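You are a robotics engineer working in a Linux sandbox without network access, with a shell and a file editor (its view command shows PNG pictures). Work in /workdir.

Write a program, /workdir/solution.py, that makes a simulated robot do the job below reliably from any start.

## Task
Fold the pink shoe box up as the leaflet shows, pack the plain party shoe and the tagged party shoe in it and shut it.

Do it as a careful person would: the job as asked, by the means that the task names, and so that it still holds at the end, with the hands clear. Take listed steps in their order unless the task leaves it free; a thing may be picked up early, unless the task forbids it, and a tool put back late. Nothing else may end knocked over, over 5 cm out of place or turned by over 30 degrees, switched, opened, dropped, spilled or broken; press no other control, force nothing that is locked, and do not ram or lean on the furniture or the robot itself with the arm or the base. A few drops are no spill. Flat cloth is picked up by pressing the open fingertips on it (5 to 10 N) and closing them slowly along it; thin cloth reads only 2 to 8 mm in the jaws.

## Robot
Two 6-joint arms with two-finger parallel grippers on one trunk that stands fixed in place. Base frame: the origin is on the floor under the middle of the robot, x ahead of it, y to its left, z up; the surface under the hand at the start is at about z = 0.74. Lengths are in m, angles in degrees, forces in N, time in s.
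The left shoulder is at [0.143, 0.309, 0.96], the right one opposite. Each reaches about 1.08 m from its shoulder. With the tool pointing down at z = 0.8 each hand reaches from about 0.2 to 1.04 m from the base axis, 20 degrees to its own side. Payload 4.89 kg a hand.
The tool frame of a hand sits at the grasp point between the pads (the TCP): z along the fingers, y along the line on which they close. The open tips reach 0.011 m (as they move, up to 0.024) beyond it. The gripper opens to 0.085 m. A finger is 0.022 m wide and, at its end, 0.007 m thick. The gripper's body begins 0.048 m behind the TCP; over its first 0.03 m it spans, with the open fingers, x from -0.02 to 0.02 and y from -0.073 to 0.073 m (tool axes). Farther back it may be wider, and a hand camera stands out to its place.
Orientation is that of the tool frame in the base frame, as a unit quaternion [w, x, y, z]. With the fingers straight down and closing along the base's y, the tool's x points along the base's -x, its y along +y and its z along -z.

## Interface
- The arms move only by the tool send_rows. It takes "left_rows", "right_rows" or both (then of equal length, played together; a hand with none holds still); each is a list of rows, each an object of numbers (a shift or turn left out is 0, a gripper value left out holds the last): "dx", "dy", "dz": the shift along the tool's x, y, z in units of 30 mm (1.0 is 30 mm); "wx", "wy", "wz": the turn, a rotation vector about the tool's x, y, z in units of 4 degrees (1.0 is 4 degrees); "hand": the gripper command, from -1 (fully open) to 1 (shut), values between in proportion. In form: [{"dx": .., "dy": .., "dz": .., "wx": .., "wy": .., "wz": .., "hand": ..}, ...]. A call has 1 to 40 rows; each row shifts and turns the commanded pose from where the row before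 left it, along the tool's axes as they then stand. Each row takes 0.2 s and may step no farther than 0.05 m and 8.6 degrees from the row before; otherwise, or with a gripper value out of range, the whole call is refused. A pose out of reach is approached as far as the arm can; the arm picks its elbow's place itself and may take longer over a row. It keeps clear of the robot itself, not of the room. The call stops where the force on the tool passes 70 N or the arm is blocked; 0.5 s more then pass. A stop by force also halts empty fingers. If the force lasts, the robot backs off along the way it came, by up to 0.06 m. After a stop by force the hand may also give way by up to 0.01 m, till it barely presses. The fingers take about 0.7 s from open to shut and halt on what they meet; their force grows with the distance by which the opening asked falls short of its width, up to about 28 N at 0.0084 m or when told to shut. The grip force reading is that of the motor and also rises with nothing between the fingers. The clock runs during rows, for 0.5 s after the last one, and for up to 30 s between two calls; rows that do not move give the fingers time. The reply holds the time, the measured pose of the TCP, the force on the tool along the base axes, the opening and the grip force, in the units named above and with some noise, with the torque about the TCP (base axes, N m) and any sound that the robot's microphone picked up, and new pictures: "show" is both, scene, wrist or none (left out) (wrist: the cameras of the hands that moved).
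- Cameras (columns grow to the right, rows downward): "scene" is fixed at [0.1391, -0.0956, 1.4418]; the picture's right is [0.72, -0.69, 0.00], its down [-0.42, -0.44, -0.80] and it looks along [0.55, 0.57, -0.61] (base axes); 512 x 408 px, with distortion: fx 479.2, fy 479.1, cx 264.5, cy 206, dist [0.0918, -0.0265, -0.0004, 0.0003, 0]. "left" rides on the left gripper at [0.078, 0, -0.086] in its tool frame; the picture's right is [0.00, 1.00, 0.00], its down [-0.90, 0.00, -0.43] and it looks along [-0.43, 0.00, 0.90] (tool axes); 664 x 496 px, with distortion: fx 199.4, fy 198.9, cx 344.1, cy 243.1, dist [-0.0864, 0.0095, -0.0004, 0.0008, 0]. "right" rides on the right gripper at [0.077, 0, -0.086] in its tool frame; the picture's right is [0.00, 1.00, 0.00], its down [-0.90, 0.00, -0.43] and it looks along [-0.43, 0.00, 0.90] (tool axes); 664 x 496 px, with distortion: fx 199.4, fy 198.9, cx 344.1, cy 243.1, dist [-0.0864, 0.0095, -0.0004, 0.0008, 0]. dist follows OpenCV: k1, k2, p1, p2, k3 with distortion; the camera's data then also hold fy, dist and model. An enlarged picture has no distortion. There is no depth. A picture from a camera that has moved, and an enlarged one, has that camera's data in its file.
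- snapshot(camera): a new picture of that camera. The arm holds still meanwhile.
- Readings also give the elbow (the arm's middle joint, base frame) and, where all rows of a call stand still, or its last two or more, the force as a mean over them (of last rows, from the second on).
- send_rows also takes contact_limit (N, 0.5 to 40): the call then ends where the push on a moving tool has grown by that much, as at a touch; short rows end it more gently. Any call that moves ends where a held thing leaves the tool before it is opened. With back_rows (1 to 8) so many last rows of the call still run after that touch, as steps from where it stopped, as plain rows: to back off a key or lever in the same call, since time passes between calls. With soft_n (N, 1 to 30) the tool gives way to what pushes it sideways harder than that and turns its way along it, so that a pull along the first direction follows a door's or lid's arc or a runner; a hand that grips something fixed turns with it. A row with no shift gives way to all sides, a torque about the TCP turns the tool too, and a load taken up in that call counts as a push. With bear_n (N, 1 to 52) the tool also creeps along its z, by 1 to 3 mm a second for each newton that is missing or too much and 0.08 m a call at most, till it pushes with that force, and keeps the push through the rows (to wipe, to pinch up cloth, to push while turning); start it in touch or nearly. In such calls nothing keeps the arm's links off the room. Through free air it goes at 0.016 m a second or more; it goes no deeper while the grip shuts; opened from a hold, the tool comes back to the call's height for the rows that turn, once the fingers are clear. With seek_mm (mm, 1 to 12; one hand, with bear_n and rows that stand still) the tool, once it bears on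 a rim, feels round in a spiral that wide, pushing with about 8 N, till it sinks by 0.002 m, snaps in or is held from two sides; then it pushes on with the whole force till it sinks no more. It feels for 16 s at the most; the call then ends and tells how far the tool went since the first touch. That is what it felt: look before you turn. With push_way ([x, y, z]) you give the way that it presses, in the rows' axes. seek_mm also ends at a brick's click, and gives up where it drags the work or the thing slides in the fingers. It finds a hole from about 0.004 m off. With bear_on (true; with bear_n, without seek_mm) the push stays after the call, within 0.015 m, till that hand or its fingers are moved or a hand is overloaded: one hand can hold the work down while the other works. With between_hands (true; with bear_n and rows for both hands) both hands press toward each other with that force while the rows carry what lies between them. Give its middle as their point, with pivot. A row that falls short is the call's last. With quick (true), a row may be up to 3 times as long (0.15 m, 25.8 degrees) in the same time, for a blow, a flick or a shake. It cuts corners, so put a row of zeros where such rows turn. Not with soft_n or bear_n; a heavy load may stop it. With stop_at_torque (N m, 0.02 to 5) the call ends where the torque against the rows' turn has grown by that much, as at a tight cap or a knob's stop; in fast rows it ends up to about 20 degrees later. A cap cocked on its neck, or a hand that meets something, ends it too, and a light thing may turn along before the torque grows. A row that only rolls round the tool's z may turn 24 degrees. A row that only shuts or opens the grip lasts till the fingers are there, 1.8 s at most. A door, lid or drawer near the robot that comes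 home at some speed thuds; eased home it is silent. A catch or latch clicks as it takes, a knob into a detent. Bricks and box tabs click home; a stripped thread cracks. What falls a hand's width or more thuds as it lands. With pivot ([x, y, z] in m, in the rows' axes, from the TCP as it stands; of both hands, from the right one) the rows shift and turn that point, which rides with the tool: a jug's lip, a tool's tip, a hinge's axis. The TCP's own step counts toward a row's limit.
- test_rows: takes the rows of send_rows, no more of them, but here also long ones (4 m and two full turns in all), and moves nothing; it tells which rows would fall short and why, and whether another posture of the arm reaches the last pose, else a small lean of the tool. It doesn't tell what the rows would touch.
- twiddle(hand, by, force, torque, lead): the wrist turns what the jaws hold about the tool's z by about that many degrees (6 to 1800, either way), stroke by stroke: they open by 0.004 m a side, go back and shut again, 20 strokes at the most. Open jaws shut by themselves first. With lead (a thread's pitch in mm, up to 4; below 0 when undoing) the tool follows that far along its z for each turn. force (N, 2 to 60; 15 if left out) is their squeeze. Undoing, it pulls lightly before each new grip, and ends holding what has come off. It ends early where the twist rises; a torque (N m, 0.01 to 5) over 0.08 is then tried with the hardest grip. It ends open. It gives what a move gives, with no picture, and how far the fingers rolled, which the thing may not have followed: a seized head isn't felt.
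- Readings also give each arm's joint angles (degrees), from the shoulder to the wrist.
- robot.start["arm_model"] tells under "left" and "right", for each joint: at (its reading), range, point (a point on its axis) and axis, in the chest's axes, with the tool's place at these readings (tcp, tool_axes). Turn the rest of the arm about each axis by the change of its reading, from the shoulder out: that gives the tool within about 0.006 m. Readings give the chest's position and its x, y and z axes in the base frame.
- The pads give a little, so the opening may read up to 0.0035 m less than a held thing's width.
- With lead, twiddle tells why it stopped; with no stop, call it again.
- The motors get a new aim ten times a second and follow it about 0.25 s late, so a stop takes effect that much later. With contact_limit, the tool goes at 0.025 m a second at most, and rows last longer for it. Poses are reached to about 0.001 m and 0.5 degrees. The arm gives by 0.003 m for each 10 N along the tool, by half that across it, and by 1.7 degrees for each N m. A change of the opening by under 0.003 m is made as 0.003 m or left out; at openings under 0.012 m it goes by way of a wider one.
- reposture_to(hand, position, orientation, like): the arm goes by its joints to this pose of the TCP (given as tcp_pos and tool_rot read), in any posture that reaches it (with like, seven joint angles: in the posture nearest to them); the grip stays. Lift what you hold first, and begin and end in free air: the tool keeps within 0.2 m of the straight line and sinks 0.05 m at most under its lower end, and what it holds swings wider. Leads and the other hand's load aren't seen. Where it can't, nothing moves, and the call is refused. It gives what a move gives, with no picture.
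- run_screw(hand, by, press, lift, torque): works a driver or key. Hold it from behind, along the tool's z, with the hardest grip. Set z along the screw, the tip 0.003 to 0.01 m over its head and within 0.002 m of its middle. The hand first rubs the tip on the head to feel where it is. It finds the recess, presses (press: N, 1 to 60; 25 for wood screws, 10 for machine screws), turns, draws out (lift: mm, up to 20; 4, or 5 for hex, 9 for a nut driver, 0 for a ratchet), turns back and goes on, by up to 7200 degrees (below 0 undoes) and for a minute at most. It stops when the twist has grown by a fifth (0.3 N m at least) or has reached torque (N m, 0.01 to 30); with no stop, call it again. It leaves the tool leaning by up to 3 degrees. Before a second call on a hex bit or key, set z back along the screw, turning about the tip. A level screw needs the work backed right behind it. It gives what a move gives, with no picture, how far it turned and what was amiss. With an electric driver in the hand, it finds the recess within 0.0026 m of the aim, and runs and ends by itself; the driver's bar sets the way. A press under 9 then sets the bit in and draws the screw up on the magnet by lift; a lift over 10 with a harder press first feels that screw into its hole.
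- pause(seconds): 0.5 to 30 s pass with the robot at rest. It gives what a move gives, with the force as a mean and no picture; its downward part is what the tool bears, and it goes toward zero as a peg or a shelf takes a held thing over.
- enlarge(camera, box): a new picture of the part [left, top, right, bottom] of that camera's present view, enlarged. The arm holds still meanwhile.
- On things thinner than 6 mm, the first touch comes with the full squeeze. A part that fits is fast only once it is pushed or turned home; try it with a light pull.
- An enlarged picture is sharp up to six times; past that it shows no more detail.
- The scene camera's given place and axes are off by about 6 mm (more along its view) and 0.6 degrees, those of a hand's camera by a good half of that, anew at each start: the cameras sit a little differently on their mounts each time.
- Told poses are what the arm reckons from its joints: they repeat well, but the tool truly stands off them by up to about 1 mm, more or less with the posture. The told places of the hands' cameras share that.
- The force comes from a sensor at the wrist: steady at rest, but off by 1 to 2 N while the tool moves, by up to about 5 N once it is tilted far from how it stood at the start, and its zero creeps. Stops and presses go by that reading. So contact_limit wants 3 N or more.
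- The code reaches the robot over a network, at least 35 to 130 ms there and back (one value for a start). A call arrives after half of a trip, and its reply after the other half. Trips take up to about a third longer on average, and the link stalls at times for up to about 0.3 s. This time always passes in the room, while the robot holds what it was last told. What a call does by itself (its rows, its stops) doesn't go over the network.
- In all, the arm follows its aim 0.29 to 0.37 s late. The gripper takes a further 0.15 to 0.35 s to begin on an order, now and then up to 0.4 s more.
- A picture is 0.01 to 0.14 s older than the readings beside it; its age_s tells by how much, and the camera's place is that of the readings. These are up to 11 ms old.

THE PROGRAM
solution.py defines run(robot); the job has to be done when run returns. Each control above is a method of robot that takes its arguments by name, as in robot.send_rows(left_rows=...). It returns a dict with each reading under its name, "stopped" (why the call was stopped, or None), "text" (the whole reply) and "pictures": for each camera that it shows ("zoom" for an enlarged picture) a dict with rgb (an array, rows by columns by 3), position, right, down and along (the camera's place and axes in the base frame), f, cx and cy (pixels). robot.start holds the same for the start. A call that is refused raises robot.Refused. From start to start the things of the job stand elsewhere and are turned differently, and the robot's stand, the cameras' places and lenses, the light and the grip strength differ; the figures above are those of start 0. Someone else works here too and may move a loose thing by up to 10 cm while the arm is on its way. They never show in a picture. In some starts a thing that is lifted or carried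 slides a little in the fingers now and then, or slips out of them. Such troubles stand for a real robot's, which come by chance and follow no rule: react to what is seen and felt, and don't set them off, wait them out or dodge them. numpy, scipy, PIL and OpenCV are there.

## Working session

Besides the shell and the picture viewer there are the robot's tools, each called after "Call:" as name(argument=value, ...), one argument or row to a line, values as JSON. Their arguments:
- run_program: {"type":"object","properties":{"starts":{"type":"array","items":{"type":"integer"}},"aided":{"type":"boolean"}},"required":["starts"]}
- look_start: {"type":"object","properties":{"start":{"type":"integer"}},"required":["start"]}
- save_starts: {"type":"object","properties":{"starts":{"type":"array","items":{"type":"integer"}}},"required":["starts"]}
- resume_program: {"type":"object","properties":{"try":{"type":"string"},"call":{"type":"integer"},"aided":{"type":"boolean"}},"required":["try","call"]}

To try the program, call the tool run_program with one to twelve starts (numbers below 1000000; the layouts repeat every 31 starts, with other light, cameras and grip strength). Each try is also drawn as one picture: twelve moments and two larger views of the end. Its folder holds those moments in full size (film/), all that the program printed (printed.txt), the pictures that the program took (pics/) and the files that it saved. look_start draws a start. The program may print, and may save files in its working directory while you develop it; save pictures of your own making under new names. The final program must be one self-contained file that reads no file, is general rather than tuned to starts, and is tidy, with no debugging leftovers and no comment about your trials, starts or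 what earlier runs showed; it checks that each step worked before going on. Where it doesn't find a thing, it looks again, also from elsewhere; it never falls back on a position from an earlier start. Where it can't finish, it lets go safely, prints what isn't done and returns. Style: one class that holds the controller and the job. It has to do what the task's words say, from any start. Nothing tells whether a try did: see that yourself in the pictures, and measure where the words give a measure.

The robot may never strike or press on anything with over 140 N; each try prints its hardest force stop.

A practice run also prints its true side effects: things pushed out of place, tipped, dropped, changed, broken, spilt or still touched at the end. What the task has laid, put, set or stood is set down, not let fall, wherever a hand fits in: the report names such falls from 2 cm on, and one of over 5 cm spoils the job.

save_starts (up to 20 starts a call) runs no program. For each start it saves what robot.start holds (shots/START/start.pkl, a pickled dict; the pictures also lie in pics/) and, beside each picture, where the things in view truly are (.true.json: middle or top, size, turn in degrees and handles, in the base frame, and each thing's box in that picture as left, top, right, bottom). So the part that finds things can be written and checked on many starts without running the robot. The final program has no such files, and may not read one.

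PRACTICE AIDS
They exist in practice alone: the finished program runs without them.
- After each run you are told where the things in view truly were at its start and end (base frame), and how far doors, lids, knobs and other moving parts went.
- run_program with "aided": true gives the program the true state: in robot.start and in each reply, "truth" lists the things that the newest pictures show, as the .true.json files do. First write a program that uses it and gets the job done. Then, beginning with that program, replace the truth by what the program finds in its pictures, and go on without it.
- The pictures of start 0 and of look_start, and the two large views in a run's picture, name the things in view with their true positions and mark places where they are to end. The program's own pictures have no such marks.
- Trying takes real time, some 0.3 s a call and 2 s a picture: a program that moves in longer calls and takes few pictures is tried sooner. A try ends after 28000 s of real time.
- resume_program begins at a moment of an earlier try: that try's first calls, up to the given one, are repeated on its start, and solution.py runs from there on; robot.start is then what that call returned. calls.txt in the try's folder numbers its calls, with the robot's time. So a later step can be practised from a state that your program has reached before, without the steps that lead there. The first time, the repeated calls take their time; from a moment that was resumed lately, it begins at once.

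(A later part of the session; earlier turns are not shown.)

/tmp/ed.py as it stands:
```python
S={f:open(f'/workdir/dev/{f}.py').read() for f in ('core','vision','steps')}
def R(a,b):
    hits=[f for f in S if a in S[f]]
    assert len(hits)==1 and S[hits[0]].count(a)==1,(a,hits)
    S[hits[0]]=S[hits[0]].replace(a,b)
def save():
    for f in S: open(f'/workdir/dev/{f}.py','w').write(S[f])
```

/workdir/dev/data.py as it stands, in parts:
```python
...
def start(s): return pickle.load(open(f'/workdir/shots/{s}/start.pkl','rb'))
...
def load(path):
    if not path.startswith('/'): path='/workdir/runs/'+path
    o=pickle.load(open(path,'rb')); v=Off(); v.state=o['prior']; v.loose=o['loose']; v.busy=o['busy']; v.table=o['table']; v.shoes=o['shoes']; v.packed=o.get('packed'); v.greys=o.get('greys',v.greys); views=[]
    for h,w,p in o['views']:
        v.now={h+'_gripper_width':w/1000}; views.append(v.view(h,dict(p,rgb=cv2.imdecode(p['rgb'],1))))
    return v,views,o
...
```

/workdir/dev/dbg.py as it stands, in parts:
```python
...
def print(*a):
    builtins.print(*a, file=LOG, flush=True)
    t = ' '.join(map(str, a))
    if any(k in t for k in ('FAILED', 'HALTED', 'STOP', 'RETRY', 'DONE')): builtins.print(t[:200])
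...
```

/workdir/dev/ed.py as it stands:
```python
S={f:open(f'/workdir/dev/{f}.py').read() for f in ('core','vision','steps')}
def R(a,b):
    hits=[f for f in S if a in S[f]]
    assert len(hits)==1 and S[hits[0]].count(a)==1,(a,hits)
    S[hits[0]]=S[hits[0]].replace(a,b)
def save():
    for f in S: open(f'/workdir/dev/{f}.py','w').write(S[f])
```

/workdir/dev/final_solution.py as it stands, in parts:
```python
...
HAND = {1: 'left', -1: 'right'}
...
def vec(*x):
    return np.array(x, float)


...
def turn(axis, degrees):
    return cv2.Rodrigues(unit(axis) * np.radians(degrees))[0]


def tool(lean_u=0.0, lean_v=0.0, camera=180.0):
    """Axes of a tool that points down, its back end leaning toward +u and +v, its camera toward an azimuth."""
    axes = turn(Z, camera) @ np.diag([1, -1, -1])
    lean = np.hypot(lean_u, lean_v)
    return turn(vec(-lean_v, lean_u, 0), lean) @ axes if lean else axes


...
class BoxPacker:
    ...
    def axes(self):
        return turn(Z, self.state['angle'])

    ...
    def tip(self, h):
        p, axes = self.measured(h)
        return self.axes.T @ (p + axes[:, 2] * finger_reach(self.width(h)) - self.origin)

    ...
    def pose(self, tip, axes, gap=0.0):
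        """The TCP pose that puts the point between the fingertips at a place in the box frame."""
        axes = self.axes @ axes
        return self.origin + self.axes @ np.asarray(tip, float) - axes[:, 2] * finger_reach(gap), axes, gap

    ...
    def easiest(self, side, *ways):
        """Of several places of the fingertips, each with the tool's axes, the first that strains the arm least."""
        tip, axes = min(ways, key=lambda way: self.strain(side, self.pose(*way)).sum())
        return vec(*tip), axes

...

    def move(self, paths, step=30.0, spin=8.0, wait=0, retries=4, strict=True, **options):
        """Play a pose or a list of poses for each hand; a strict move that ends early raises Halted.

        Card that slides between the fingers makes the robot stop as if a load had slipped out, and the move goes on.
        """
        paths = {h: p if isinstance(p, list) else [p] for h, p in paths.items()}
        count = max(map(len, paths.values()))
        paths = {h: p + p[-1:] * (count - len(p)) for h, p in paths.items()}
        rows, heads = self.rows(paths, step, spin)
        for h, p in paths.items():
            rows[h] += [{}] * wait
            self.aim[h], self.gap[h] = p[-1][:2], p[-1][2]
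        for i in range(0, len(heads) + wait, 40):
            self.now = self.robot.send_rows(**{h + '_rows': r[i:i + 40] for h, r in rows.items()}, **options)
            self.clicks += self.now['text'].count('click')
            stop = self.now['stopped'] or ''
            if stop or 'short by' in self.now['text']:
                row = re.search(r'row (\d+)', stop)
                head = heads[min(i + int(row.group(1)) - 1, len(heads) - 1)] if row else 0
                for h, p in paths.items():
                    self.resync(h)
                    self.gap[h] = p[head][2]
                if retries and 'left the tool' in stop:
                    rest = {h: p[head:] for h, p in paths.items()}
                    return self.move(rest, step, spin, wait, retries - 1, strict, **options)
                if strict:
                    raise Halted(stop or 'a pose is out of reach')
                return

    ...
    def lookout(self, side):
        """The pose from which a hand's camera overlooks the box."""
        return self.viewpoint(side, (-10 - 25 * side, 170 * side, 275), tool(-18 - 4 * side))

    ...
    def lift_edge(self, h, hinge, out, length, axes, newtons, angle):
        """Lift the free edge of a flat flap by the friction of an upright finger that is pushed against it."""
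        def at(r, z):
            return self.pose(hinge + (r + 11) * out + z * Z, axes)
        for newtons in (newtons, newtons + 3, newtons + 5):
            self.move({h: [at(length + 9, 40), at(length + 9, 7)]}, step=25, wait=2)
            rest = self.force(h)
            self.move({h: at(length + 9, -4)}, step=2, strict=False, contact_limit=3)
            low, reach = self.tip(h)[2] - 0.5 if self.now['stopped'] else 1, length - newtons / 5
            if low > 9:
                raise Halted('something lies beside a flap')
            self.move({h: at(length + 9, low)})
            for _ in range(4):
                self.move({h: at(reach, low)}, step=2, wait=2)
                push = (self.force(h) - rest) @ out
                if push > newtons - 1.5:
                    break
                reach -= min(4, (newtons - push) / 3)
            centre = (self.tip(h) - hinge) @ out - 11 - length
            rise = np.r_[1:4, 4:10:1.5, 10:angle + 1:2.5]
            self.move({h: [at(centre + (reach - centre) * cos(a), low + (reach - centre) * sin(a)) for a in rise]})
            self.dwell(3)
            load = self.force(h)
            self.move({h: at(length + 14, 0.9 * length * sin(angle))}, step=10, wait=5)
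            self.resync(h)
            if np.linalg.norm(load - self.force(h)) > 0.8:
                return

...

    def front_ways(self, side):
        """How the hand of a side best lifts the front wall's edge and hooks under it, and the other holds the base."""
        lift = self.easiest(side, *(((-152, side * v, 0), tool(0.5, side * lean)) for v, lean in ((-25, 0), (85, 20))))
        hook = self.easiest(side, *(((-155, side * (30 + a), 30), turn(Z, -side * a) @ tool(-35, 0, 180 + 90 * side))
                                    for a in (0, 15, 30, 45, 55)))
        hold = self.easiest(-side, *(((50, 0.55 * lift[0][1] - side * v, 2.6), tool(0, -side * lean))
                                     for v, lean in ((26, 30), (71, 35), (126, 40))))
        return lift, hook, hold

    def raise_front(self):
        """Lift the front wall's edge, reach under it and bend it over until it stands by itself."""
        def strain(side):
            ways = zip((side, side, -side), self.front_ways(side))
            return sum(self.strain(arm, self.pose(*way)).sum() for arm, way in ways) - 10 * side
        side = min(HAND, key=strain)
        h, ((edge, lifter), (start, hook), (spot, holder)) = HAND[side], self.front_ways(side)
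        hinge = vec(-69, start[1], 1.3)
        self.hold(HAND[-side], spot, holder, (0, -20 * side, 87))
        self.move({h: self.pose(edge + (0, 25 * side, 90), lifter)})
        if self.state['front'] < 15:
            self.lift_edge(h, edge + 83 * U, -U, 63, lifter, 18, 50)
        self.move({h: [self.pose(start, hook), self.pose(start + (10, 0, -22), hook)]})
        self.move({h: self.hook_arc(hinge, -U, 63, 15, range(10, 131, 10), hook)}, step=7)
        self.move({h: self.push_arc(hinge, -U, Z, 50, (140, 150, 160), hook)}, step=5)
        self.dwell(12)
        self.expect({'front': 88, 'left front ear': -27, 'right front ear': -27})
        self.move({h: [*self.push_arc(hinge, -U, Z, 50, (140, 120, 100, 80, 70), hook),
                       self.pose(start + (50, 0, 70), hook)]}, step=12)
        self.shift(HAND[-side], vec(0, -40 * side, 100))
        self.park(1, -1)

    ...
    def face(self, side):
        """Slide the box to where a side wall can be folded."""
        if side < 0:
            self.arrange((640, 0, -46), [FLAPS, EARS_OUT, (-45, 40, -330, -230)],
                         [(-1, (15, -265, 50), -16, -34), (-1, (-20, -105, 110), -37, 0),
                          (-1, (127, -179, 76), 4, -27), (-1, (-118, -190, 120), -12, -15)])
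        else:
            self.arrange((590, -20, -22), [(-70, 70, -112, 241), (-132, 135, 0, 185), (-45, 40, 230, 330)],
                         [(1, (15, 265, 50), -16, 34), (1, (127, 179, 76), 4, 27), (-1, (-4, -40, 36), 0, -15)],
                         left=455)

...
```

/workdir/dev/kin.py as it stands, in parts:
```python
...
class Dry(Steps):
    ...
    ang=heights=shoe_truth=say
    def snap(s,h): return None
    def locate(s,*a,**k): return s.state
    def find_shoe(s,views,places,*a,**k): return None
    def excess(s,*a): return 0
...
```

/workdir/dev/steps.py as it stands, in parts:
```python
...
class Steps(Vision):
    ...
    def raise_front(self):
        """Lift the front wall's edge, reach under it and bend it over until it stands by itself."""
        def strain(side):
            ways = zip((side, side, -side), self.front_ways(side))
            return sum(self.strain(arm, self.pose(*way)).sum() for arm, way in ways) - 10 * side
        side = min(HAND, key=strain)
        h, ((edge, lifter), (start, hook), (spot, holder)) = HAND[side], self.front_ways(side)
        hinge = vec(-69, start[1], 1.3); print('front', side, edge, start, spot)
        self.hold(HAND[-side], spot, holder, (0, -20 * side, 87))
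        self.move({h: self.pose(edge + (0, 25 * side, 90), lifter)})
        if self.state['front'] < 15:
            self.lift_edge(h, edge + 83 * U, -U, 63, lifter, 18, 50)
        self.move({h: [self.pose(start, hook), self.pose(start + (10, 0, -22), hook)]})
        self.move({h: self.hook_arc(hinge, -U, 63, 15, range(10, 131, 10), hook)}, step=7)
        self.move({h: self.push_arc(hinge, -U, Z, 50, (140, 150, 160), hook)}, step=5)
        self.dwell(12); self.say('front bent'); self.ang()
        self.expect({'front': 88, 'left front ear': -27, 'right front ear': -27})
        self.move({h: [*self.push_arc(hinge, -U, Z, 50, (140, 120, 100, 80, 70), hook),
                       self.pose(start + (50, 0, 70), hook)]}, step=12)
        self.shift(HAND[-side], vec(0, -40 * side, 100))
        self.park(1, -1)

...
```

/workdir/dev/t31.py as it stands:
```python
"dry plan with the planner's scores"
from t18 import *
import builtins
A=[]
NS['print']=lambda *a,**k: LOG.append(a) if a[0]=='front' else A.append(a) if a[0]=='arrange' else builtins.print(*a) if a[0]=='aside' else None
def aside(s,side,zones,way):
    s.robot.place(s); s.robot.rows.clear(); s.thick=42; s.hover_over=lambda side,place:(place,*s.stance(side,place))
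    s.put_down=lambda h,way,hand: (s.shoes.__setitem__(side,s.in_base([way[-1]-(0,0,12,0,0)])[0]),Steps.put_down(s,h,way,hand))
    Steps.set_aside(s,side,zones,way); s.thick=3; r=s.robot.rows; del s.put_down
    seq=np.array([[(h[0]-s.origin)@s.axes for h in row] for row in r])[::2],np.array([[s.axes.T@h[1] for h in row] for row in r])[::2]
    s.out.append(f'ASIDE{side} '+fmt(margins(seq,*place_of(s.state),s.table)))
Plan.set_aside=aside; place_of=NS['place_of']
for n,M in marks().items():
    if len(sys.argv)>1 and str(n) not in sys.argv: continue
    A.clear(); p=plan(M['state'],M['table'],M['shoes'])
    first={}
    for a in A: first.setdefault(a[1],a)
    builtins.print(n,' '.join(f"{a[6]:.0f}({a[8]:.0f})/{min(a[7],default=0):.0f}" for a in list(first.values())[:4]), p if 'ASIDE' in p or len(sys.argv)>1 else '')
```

Call:
resume_program(
  try="113_start28",
  call=17,
)

```text
start 28: the program ran to its end; ended at 47 s after 95 calls; force stops 0; side effects: none; picture: runs/114_start28/film.png
truly, at the start (base frame, m): pink shoe box middle [0.398, 0.392, 0.741], turned -93.0 degrees; plain party shoe middle [0.572, 0.662, 0.76], turned 1.0 degrees; pink shoe box inside top [0.402, 0.392, 0.743], turned -93.0 degrees; tagged party shoe middle [0.589, 0.097, 0.76], turned 9.0 degrees; steel shank middle [0.665, -0.077, 0.779], turned 180.0 degrees; pink shoe box left outer wall middle [0.406, 0.532, 0.741], turned to 0.0 degrees (shut 90.0, open 0.0); leather sole middle [0.625, -0.155, 0.782], turned 180.0 degrees; pink shoe box left wall top middle [0.408, 0.567, 0.741], turned to 0.0 degrees (shut 90.0, open 0.0); pink shoe box left back ear middle [0.505, 0.522, 0.741], turned to 0.0 degrees (shut 90.0, open 0.0); sole rest middle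 [0.625, -0.13, 0.77], turned -180.0 degrees; pink shoe box left front ear middle [0.307, 0.534, 0.741], turned to -0.0 degrees (shut 90.0, open 0.0); pink shoe box back wall middle [0.499, 0.386, 0.741], turned to -0.0 degrees (shut 90.0, open 0.0); pink shoe box front wall middle [0.298, 0.398, 0.741], turned to 0.0 degrees (shut 90.0, open 0.0); pink shoe box left inner wall middle [0.41, 0.601, 0.741], turned to 0.0 degrees (shut 90.0, open 0.0); pink shoe box left lid wing middle [0.606, 0.501, 0.741], turned to 0.0 degrees (shut 90.0, open 0.0); pink shoe box lid middle [0.597, 0.38, 0.741], turned to -0.0 degrees (shut 90.0, open 0.0)
truly, at the end (base frame, m): pink shoe box middle [0.398, 0.392, 0.741], turned -93.0 degrees; plain party shoe middle [0.572, 0.662, 0.76], turned 1.0 degrees; pink shoe box inside top [0.402, 0.392, 0.743], turned -93.0 degrees; tagged party shoe middle [0.589, 0.097, 0.76], turned 9.0 degrees; pink shoe box left inner wall middle [0.41, 0.601, 0.741], turned to 0.0 degrees (shut 90.0, open 0.0); pink shoe box right inner wall middle [0.386, 0.183, 0.741], turned to 0.0 degrees (shut 90.0, open 0.0); pink shoe box right wall top middle [0.388, 0.217, 0.741], turned to 0.0 degrees (shut 90.0, open 0.0); pink shoe box left wall top middle [0.408, 0.567, 0.741], turned to 0.0 degrees (shut 90.0, open 0.0); pink shoe box right outer wall middle [0.39, 0.252, 0.741], turned to 0.0 degrees (shut 90.0, open 0.0); pink shoe box left outer wall middle [0.406, 0.532, 0.741], turned to 0.0 degrees (shut 90.0, open 0.0); pink shoe box left front ear middle [0.307, 0.534, 0.741], turned to -0.0 degrees (shut 90.0, open 0.0); pink shoe box right front ear middle [0.291, 0.262, 0.741], turned to -0.0 degrees (shut 90.0, open 0.0); pink shoe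 box right back ear middle [0.489, 0.25, 0.741], turned to 0.0 degrees (shut 90.0, open 0.0); pink shoe box left back ear middle [0.505, 0.522, 0.741], turned to 0.0 degrees (shut 90.0, open 0.0); pink shoe box front wall middle [0.298, 0.398, 0.741], turned to 0.0 degrees (shut 90.0, open 0.0); pink shoe box right lid wing middle [0.592, 0.26, 0.741], turned to 0.0 degrees (shut 90.0, open 0.0)
truly, parts that move: pink shoe box left outer wall turns from 90 (shut) to 0 (open) degrees: 0 at the start, 0 to 0 on the way, 0 at the end; pink shoe box left wall top turns from 90 (shut) to 0 (open) degrees: 0 at the start, 0 to 0 on the way, 0 at the end; pink shoe box left back ear turns from 90 (shut) to 0 (open) degrees: 0 at the start, 0 to 0 on the way, 0 at the end; pink shoe box left front ear turns from 90 (shut) to 0 (open) degrees: -0 at the start, -0 to -0 on the way, -0 at the end; pink shoe box back wall turns from 90 (shut) to 0 (open) degrees: -0 at the start, -0 to -0 on the way, -0 at the end; pink shoe box front wall turns from 90 (shut) to 0 (open) degrees: 0 at the start, 0 to 0 on the way, 0 at the end; pink shoe box left inner wall turns from 90 (shut) to 0 (open) degrees: 0 at the start, 0 to 0 on the way, 0 at the end; pink shoe box left lid wing turns from 90 (shut) to 0 (open) degrees: 0 at the start, 0 to 0 on the way, 0 at the end
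```

```bash
cd /workdir; cut -c1-220 runs/114_start28/log.txt
```

```text
28 1 lift 20:l4B26 30:ok 40:ok 48:ok hook 35/55:l4B16 45/60:l5B20 52/65:ok 52/72:ok 58/72:l5B9
28 -1 lift 20:r3A117 30:r3A104 40:r3A55 48:ok hook 35/55:r3A55 45/60:r3A55 52/65:r3A55 52/72:r3A55 58/72:r3A55
24 1 lift 20:l4B41 30:ok 40:ok 48:ok hook 35/55:l4B30 45/60:l4B6 52/65:ok 52/72:ok 58/72:ok
24 -1 lift 20:r3A141 30:r3A132 40:r3A117 48:r3A73 hook 35/55:r3A117 45/60:r3A117 52/65:r3A117 52/72:r3A117 58/72:r3A117
20 1 lift 20:l3B102 30:l3B104 40:l3B102 48:l3B101 hook 35/55:l3B102 45/60:l3B102 52/65:l3B102 52/72:l3B102 58/72:l3B102
20 -1 lift 20:ok 30:ok 40:ok 48:ok hook 35/55:ok 45/60:ok 52/65:ok 52/72:ok 58/72:ok
30 1 lift 20:l3A186 30:l3A157 40:l3B134 48:l3B134 hook 35/55:l3B134 45/60:l3B134 52/65:l3B134 52/72:l3B134 58/72:l3B134
30 -1 lift 20:ok 30:ok 40:ok 48:ok hook 35/55:ok 45/60:ok 52/65:r4B4 52/72:r5B15 58/72:r4B8
x 1 lift 20:l4B22 30:ok 40:ok 48:ok hook 35/55:l4B4 45/60:ok 52/65:ok 52/72:ok 58/72:ok
x -1 lift 20:r3A182 30:r3A178 40:r3A174 48:r3A170 hook 35/55:r3A174 45/60:r3A174 52/65:r3A174 52/72:r3A174 58/72:r3A174
```

```bash
cd /workdir/dev; cat > /tmp/e.py <<'EOF'
from ed import *
a=S['steps'].index("    def front_ways"); b=S['steps'].index("        hinge = vec(-69, start[1], 1.3)")
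S['steps']=S['steps'][:a]+'''    def front_ways(self, side, steep):
        """How the hand of a side best lifts the front wall's edge and hooks under it, and the other holds the base.

        Close to its own shoulder, a hand has to lean steeply to its side.
        """
        lifts = [(85, 32)] if steep else [(-25, 0), (85, 20)]
        hooks = [(75, 65, 52)] if steep else [(30 + a, a, 35) for a in (0, 15, 30, 45, 55)]
        lift = self.easiest(side, *(((-152, side * v, 0), tool(0.5, side * lean)) for v, lean in lifts))
        hook = self.easiest(side, *(((-155, side * v, 30), turn(Z, -side * a) @ tool(-lean, 0, 180 + 90 * side))
                                    for v, a, lean in hooks))
        hold = self.easiest(-side, *(((50, 0.55 * lift[0][1] - side * v, 2.6), tool(0, -side * lean))
                                     for v, lean in ((26, 30), (71, 35), (126, 40))))
        return lift, hook, hold

    def raise_front(self):
        """Lift the front wall's edge, reach under it and bend it over until it stands by itself."""
        def cost(side, steep):
            ways = (edge, lifter), (start, hook), hold = self.front_ways(side, steep)
            work = [self.lookout(side), self.pose(edge + (0, 25 * side, 90), lifter), self.pose(edge - 10 * U, lifter),
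                    self.pose(start - 5 * U, hook), self.pose(start - 22 * Z, hook), self.pose(start + 140 * U, hook)]
            strain = sum(self.strain(arm, self.pose(*way)).sum() for arm, way in zip((side, side, -side), ways))
            return self.falls_short({HAND[side]: work, HAND[-side]: [self.pose(*hold)] * 6}), steep, strain - 10 * side
        side, steep = min(product(HAND, (False, True)), key=lambda choice: cost(*choice)); print('front', side, steep)
        h, ((edge, lifter), (start, hook), (spot, holder)) = HAND[side], self.front_ways(side, steep)
'''+S['steps'][b:]
R("; print('front', side, edge, start, spot)","")
R("""    def move(self, paths, step=30.0""",'''    def falls_short(self, paths):
        """Whether the robot reckons that its arms cannot follow the paths."""
        rows, _ = self.rows(paths, 200, 40)
        return 'short by' in self.robot.test_rows(**{h + '_rows': r for h, r in rows.items()})['text']

    def move(self, paths, step=30.0''')
R("""            low, reach = self.tip(h)[2] - 0.5 if self.now['stopped'] else 1, length - newtons / 5
""","""            low = self.tip(h)[2] - 0.5 if self.now['stopped'] else 1 + 6 * abs(axes[2, 1])
            reach = length - newtons / 5
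""")
R("""                          (-1, (127, -179, 76), 4, -27), (-1, (-118, -190, 120), -12, -15)])""",
"""                          (-1, (127, -179, 76), 4, -27), (-1, (-118, -190, 120), -12, -15), (1, (-4, 40, 3), 0, 15)])""")
save()
t=open('kin.py').read()
if 'falls_short' not in t: open('kin.py','w').write(t.replace("    def snap(s,h): return None\n","    def snap(s,h): return None\n    def falls_short(s,paths): return False\n"))
EOF
PYTHONPATH=.:$PYTHONPATH python3 /tmp/e.py; python3 - <<'EOF'
import pickle,os,numpy as np
M=pickle.load(open('/workdir/runs/113_start28/m_calibrate.pkl','rb'))
M['state'].update(x=356,y=371,angle=18); M['shoes']={1:np.array([579,602,740,-15,0.]),-1:np.array([536,90,740,16,0.])}
pickle.dump(M,open('/workdir/runs/112_start30/m_calibrate.pkl','wb'))
EOF
python3 t31.py 0 20 24 28 30 3 9 | cut -c1-400
```

```text
0 -69(0)/30 -53(0)/32 -40(0)/35 -54(0)/32 fr(549,476,2;172) | ba(504,455,-23;127) bench=-31| ri(600,443,-18;223) links=13| le(564,320,2;187) | lshoe15/0 | rshoe40/0 | sh(642,251,-22;265) 
3 -0(0)/39 -1(0)/37 -0(0)/93 -0(0)/80 fr(615,0,-71;160) | ba(630,6,-45;166) | ri(651,-12,-42;194) bench=5| le(591,-21,-22;158) | lshoe15/0 | rshoe15/0 | sh(597,-24,-24;164) 
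9 -11(0)/38 -7(0)/36 -11(0)/116 -10(0)/37 fr(675,-140,-59;152) | ba(672,-95,-45;118) | ri(690,-77,-43;119) | le(645,-122,-21;118) wall=-1| lshoe45/0 farL=19 wall=5| rshoe15/0 | sh(666,-101,-22;118) 
aside [579.9 189.1 740.    5.6   0. ] [748.7 121.6 740.    0.8   0. ] 0.0
20 -79(0)/36 -144(0)/-7 -35(0)/85 -47(0)/35 fr(372,427,23;148)R arms=9 links=-36| ba(408,436,-15;184) nearL=7 bench=-2| ASIDE-1 links=38| ri(546,274,-25;320) bench=5| le(546,274,-3;320) | lshoe15/0 | rshoe30/0 | sh(522,205,35;295) nearL=13 farR=19 bench=2
24 -81(0)/37 -82(0)/31 -44(0)/36 -53(0)/35 fr(374,472,11;152) nearL=-65 links=3| ba(404,448,-17;182) nearL=8 j6L=9 bench=8| ri(395,271,6;176) nearL=-97 bench=5 links=17| le(539,349,3;319) nearL=14| lshoe15/0 | rshoe40/0 | sh(557,196,-33;339) nearL=-2 arms=10 links=-35
28 -72(0)/34 -62(0)/28 -33(0)/36 -45(0)/36 fr(399,392,-3;176) nearL=-53| ba(408,362,-24;184) nearL=7 bench=-27| ri(546,359,-18;322) | le(546,251,-3;320) | lshoe15/0 | rshoe25/0 | sh(549,149,26;321) 
aside [536.  90. 740.  16.   0.] [689.6  62.2 740.    1.1   0. ] 0.0
30 -73(0)/29 -92(0)/13 -28(0)/42 -42(0)/36 fr(356,371,18;132)R links=-19| ba(407,365,-26;183) nearL=8 bench=-27| ASIDE-1 links=37| ri(539,221,-37;312) bench=9| le(548,215,-7;321) | lshoe15/0 | rshoe20/0 | sh(548,149,26;320) 
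```

```bash
cd /workdir; ls dev | head -80; wc -l dev/core.py dev/vision.py dev/steps.py dev/dbg.py; cat dev/core.py
```

```text
chk.py
core.py
core_v11.py
core_v12.py
core_v13.py
core_v14.py
core_v15.py
core_v16.py
data.py
dbg.py
drop.sh
e.py
e10.py
e11.py
ed.py
ev.py
expo.py
final.py
final_solution.py
gain.py
geo.py
kin.py
layouts.py
mk.py
mk.sh
mock.py
model.py
moved.py
old_steps.py
probe.txt
rect.py
sheet.py
show.py
st.py
steps.py
steps_v10.py
steps_v11.py
steps_v12.py
steps_v13.py
steps_v14.py
steps_v15.py
steps_v16.py
steps_v6.py
t1.py
t10.py
t11.py
t12.py
t13.py
t14.py
t15.py
t16.py
t17.py
t18.py
t19.py
t2.py
t20.py
t21.py
t22.py
t23.py
t24.py
t25.py
t26.py
t27.py
t28.py
t29.py
t3.py
t30.py
t31.py
t32.py
t33.py
t34.py
t35.py
t36.py
t37.py
t38.py
t39.py
t4.py
t5.py
t6.py
t7.py
  265 dev/core.py
  390 dev/vision.py
  738 dev/steps.py
  103 dev/dbg.py
 1496 total
"""Folds the shoe box from its flat blank, packs both shoes and shuts it.

Lengths are in mm, angles in degrees. The box frame has u from the front wall toward the lid, v to the left and z up
from the table; a side is 1 for left and -1 for right.
"""
import re
from contextlib import suppress
from itertools import product

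import cv2
import numpy as np
from scipy.spatial.transform import Rotation

HAND = {1: 'left', -1: 'right'}
HANDS = tuple(HAND.values())
U, V, Z = np.eye(3)
TABLE = 740.0
PLACE = ('x', 'y', 'angle')
LID_HINGE = np.array([70.5, 0, 64.3])
FLAPS, EARS_OUT, LID, TUCK = (-70, 70, -241, 241), (-132, 135, -185, 185), (132, 250, -150, 150), (250, 323, -92, 92)


def vec(*x):
    return np.array(x, float)


def unit(v):
    return np.asarray(v, float) / np.linalg.norm(v)


def sin(a):
    return np.sin(np.radians(a))


def cos(a):
    return np.cos(np.radians(a))


def wrap(a):
    return (a + 180) % 360 - 180


def turn(axis, degrees):
    return cv2.Rodrigues(unit(axis) * np.radians(degrees))[0]


def tool(lean_u=0.0, lean_v=0.0, camera=180.0):
    """Axes of a tool that points down, its back end leaning toward +u and +v, its camera toward an azimuth."""
    axes = turn(Z, camera) @ np.diag([1, -1, -1])
    lean = np.hypot(lean_u, lean_v)
    return turn(vec(-lean_v, lean_u, 0), lean) @ axes if lean else axes


def swing(first, last, count):
    """Orientations from one to another on which the camera never faces ahead, where the wrist has its stop."""
    ends = []
    for axes in (first, last):
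        across = np.cross(-Z, axes[:, 2])
        lean = across * np.arctan2(np.linalg.norm(across), -axes[2, 2]) / max(np.linalg.norm(across), 1e-9)
        x = Rotation.from_rotvec(-lean).apply(axes[:, 0])
        ends.append([*lean, np.arctan2(x[1], x[0]) % (2 * np.pi)])
    way = np.linspace(*ends, count + 1)
    return Rotation.from_rotvec(way[:, :3]) * Rotation.from_rotvec(way[:, 3:] * Z) * Rotation.from_rotvec(np.pi * U)


def place_of(state):
    return vec(*(state[key] for key in PLACE))


def finger_reach(gap):
    """How far the fingertips reach beyond the TCP at an opening."""
    return np.sqrt(57.5 ** 2 - (gap / 2 - 5.7) ** 2) - 33.3


def at_box(place):
    """Whether a shoe's place in the box frame is in, on or close by the box."""
    return abs(place[1]) < 170 and place[0] < 70


class Halted(RuntimeError):
    """A move ended before its goal."""


#CLASS
class Core:
    def __init__(self, robot):
        self.robot = robot
        self.now = robot.start
        self.aim, self.clicks = {}, 0
        self.gap = {h: min(85.0, self.width(h)) for h in HANDS}
        for h in HANDS:
            self.resync(h)
        self.state = dict.fromkeys(PLACE + tuple(PANELS), 0.0)
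        self.loose, self.busy = set(), set()
        self.shoulders = {side: 1000 * np.add(self.now['arm_model'][h]['point'][0], self.now['chest position'])
                          for side, h in HAND.items()}
        self.table = dict(left=np.inf, right=-np.inf, origin=self.origin, axes=self.axes)
        self.shoes, self.packed = {}, None
        self.greys = {h: [] for h in HANDS}

    # Moving the hands

    @property
    def origin(self):
        return vec(self.state['x'], self.state['y'], TABLE)

    @property
    def axes(self):
        return turn(Z, self.state['angle'])

    def measured(self, h):
        w, x, y, z = self.now[h + '_tool_rot']
        return 1000 * np.array(self.now[h + '_tcp_pos']), Rotation.from_quat([x, y, z, w]).as_matrix()

    def resync(self, h):
        self.aim[h] = self.measured(h)

    def width(self, h):
        return 1000 * self.now[h + '_gripper_width']

    def tip(self, h):
        p, axes = self.measured(h)
        return self.axes.T @ (p + axes[:, 2] * finger_reach(self.width(h)) - self.origin)

    def force(self, h):
        return self.axes.T @ np.array(self.now[h + '_force'])

    def pose(self, tip, axes, gap=0.0):
        """The TCP pose that puts the point between the fingertips at a place in the box frame."""
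        axes = self.axes @ axes
        return self.origin + self.axes @ np.asarray(tip, float) - axes[:, 2] * finger_reach(gap), axes, gap

    def strain(self, side, pose):
        """By how much a wrist is too far from its shoulder, too near to it or to the other one, and too far out.

        Beyond the table's left edge is a wall, and beyond its right edge a bench with things on it.
        """
        p, axes, _ = pose
        centre, across = (p - 242 * axes[:, 2] - self.shoulders[s] for s in (side, -side))
        radius = max(np.hypot(*centre[:2]), 134)
        aside = turn(Z, np.degrees(np.arctan2(centre[1], centre[0]) + side * np.arcsin(134 / radius))) @ V
        wrist = centre + 100 * unit(np.cross(aside, axes[:, 2])) + 134 * side * aside
        _, v, z = (self.shoulders[side] + wrist - self.table['origin']) @ self.table['axes']
        out = max(v + 76 - self.table['left'], min(self.table['right'] - 165 - v, 205 - z))
        return np.maximum((np.linalg.norm(wrist) - 785, 310 - radius, 325 - np.hypot(*across[:2]), out), 0)

    def easiest(self, side, *ways):
        """Of several places of the fingertips, each with the tool's axes, the first that strains the arm least."""
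        tip, axes = min(ways, key=lambda way: self.strain(side, self.pose(*way)).sum())
        return vec(*tip), axes

    def viewpoint(self, side, tip, axes):
        """A pose to take a picture from, shifted as far as the arm's reach demands."""
        p, axes, gap = pose = self.pose(tip, axes)
        far, near, across, _ = self.strain(side, pose)
        own, other = (unit((p - self.shoulders[s]) * (1, 1, 0)) for s in (side, -side))
        return p + (near - far) * own + 1.3 * across * other, axes, gap

    def rows(self, paths, step, spin):
        """The rows for each hand, and for each row the number of the pose that it heads for."""
        at = {h: self.aim[h] + (self.gap[h],) for h in paths}
        rows, heads = {h: [] for h in paths}, []
        for i, goal in enumerate(dict(zip(paths, poses)) for poses in zip(*paths.values())):
            count = max(1, *(int(np.ceil(np.linalg.norm(goal[h][0] - at[h][0]) / step - 1e-6)) for h in paths))
            while True:
                turns = {h: swing(at[h][1], goal[h][1], count) for h in paths}
                largest = max(np.degrees((r[:-1].inv() * r[1:]).magnitude().max()) for r in turns.values())
                if largest <= spin:
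                    break
                count = int(np.ceil(count * largest / spin))
            for h, r in turns.items():
                shifts = r[:-1].inv().apply((goal[h][0] - at[h][0]) / count / 30)
                twists = (r[:-1].inv() * r[1:]).as_rotvec(degrees=True) / 4
                hands = np.clip(1 - 2 * np.linspace(at[h][2], goal[h][2], count + 1)[1:] / 85, -1, 1)
                rows[h] += [dict(zip(('dx', 'dy', 'dz', 'wx', 'wy', 'wz', 'hand'), values))
                            for values in np.column_stack([shifts, twists, hands]).tolist()]
            at = goal
            heads += [i] * count
        return rows, heads

    def falls_short(self, paths):
        """Whether the robot reckons that its arms cannot follow the paths."""
        rows, _ = self.rows(paths, 200, 40)
        return 'short by' in self.robot.test_rows(**{h + '_rows': r for h, r in rows.items()})['text']

    def move(self, paths, step=30.0, spin=8.0, wait=0, retries=4, strict=True, **options):
        """Play a pose or a list of poses for each hand; a strict move that ends early raises Halted.

        Card that slides between the fingers makes the robot stop as if a load had slipped out, and the move goes on.
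        """
        paths = {h: p if isinstance(p, list) else [p] for h, p in paths.items()}
        count = max(map(len, paths.values()))
        paths = {h: p + p[-1:] * (count - len(p)) for h, p in paths.items()}
        rows, heads = self.rows(paths, step, spin)
        for h, p in paths.items():
            rows[h] += [{}] * wait
            self.aim[h], self.gap[h] = p[-1][:2], p[-1][2]
        for i in range(0, len(heads) + wait, 40):
            self.now = self.robot.send_rows(**{h + '_rows': r[i:i + 40] for h, r in rows.items()}, **options)
            self.clicks += self.now['text'].count('click')
            stop = self.now['stopped'] or ''
            if stop or 'short by' in self.now['text']:
                row = re.search(r'row (\d+)', stop)
                head = heads[min(i + int(row.group(1)) - 1, len(heads) - 1)] if row else 0
                for h, p in paths.items():
                    self.resync(h)
                    self.gap[h] = p[head][2]
                if retries and 'left the tool' in stop:
                    rest = {h: p[head:] for h, p in paths.items()}
                    return self.move(rest, step, spin, wait, retries - 1, strict, **options)
                if strict:
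                    raise Halted(stop or 'a pose is out of reach')
                return

    def grip(self, h, gap, wait=2):
        self.move({h: self.aim[h] + (gap,)}, wait=wait)

    def shift(self, h, by, **options):
        """Shift a hand that may be pressing on something, and take its aim anew in free air."""
        self.move({h: (self.aim[h][0] + self.axes @ by, self.aim[h][1], self.gap[h])}, strict=False, **options)
        self.resync(h)
        self.busy.discard(h)

    def dwell(self, seconds):
        self.now = self.robot.pause(seconds=seconds)

    def bear(self, h, newtons, seconds, stay=False):
        """Push straight down with a force."""
        for _ in range(4):
            self.now = self.robot.send_rows(**{h + '_rows': [{}] * round(5 * seconds)}, bear_n=newtons, bear_on=stay,
                                            push_way=(self.aim[h][1].T @ -Z).tolist())
            self.clicks += self.now['text'].count('click')
            self.resync(h)
            if 'left the tool' not in (self.now['stopped'] or ''):
                break

    def press(self, h, tip, axes, newtons):
        """Set the fingertips on a flat part of the card and leave them pressing there."""
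        self.move({h: self.pose(tip + 30 * Z, axes)}, step=25, wait=1)
        self.resync(h)
        self.move({h: self.pose(tip + 8 * Z, axes)}, step=25)
        self.bear(h, newtons, 1.6, stay=True)
        self.busy.add(h)

    def lookout(self, side):
        """The pose from which a hand's camera overlooks the box."""
        return self.viewpoint(side, (-10 - 25 * side, 170 * side, 275), tool(-18 - 4 * side))

    def park(self, *sides):
        self.move({HAND[s]: self.lookout(s) for s in sides}, wait=2, strict=False)
        for s in sides:
            self.resync(HAND[s])
            self.busy.discard(HAND[s])

    def retreat(self):
        """Let go of the card and draw both hands back along their fingers, last the one that holds the box down."""
        for h in sorted(HANDS, key=lambda h: h in self.busy):
            self.resync(h)
            if self.tip(h)[2] < 240:
                p, axes = self.aim[h]
                gap = self.width(h) + 14 * (self.width(h) > 1)
                self.move({h: (p - 3 * axes[:, 2], axes, min(gap, 85))}, wait=3, strict=False)
                self.shift(h, -110 * axes[:, 2] @ self.axes)
                self.shift(h, max(0, 275 - self.tip(h)[2]) * Z)
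        self.park(1, -1)
```

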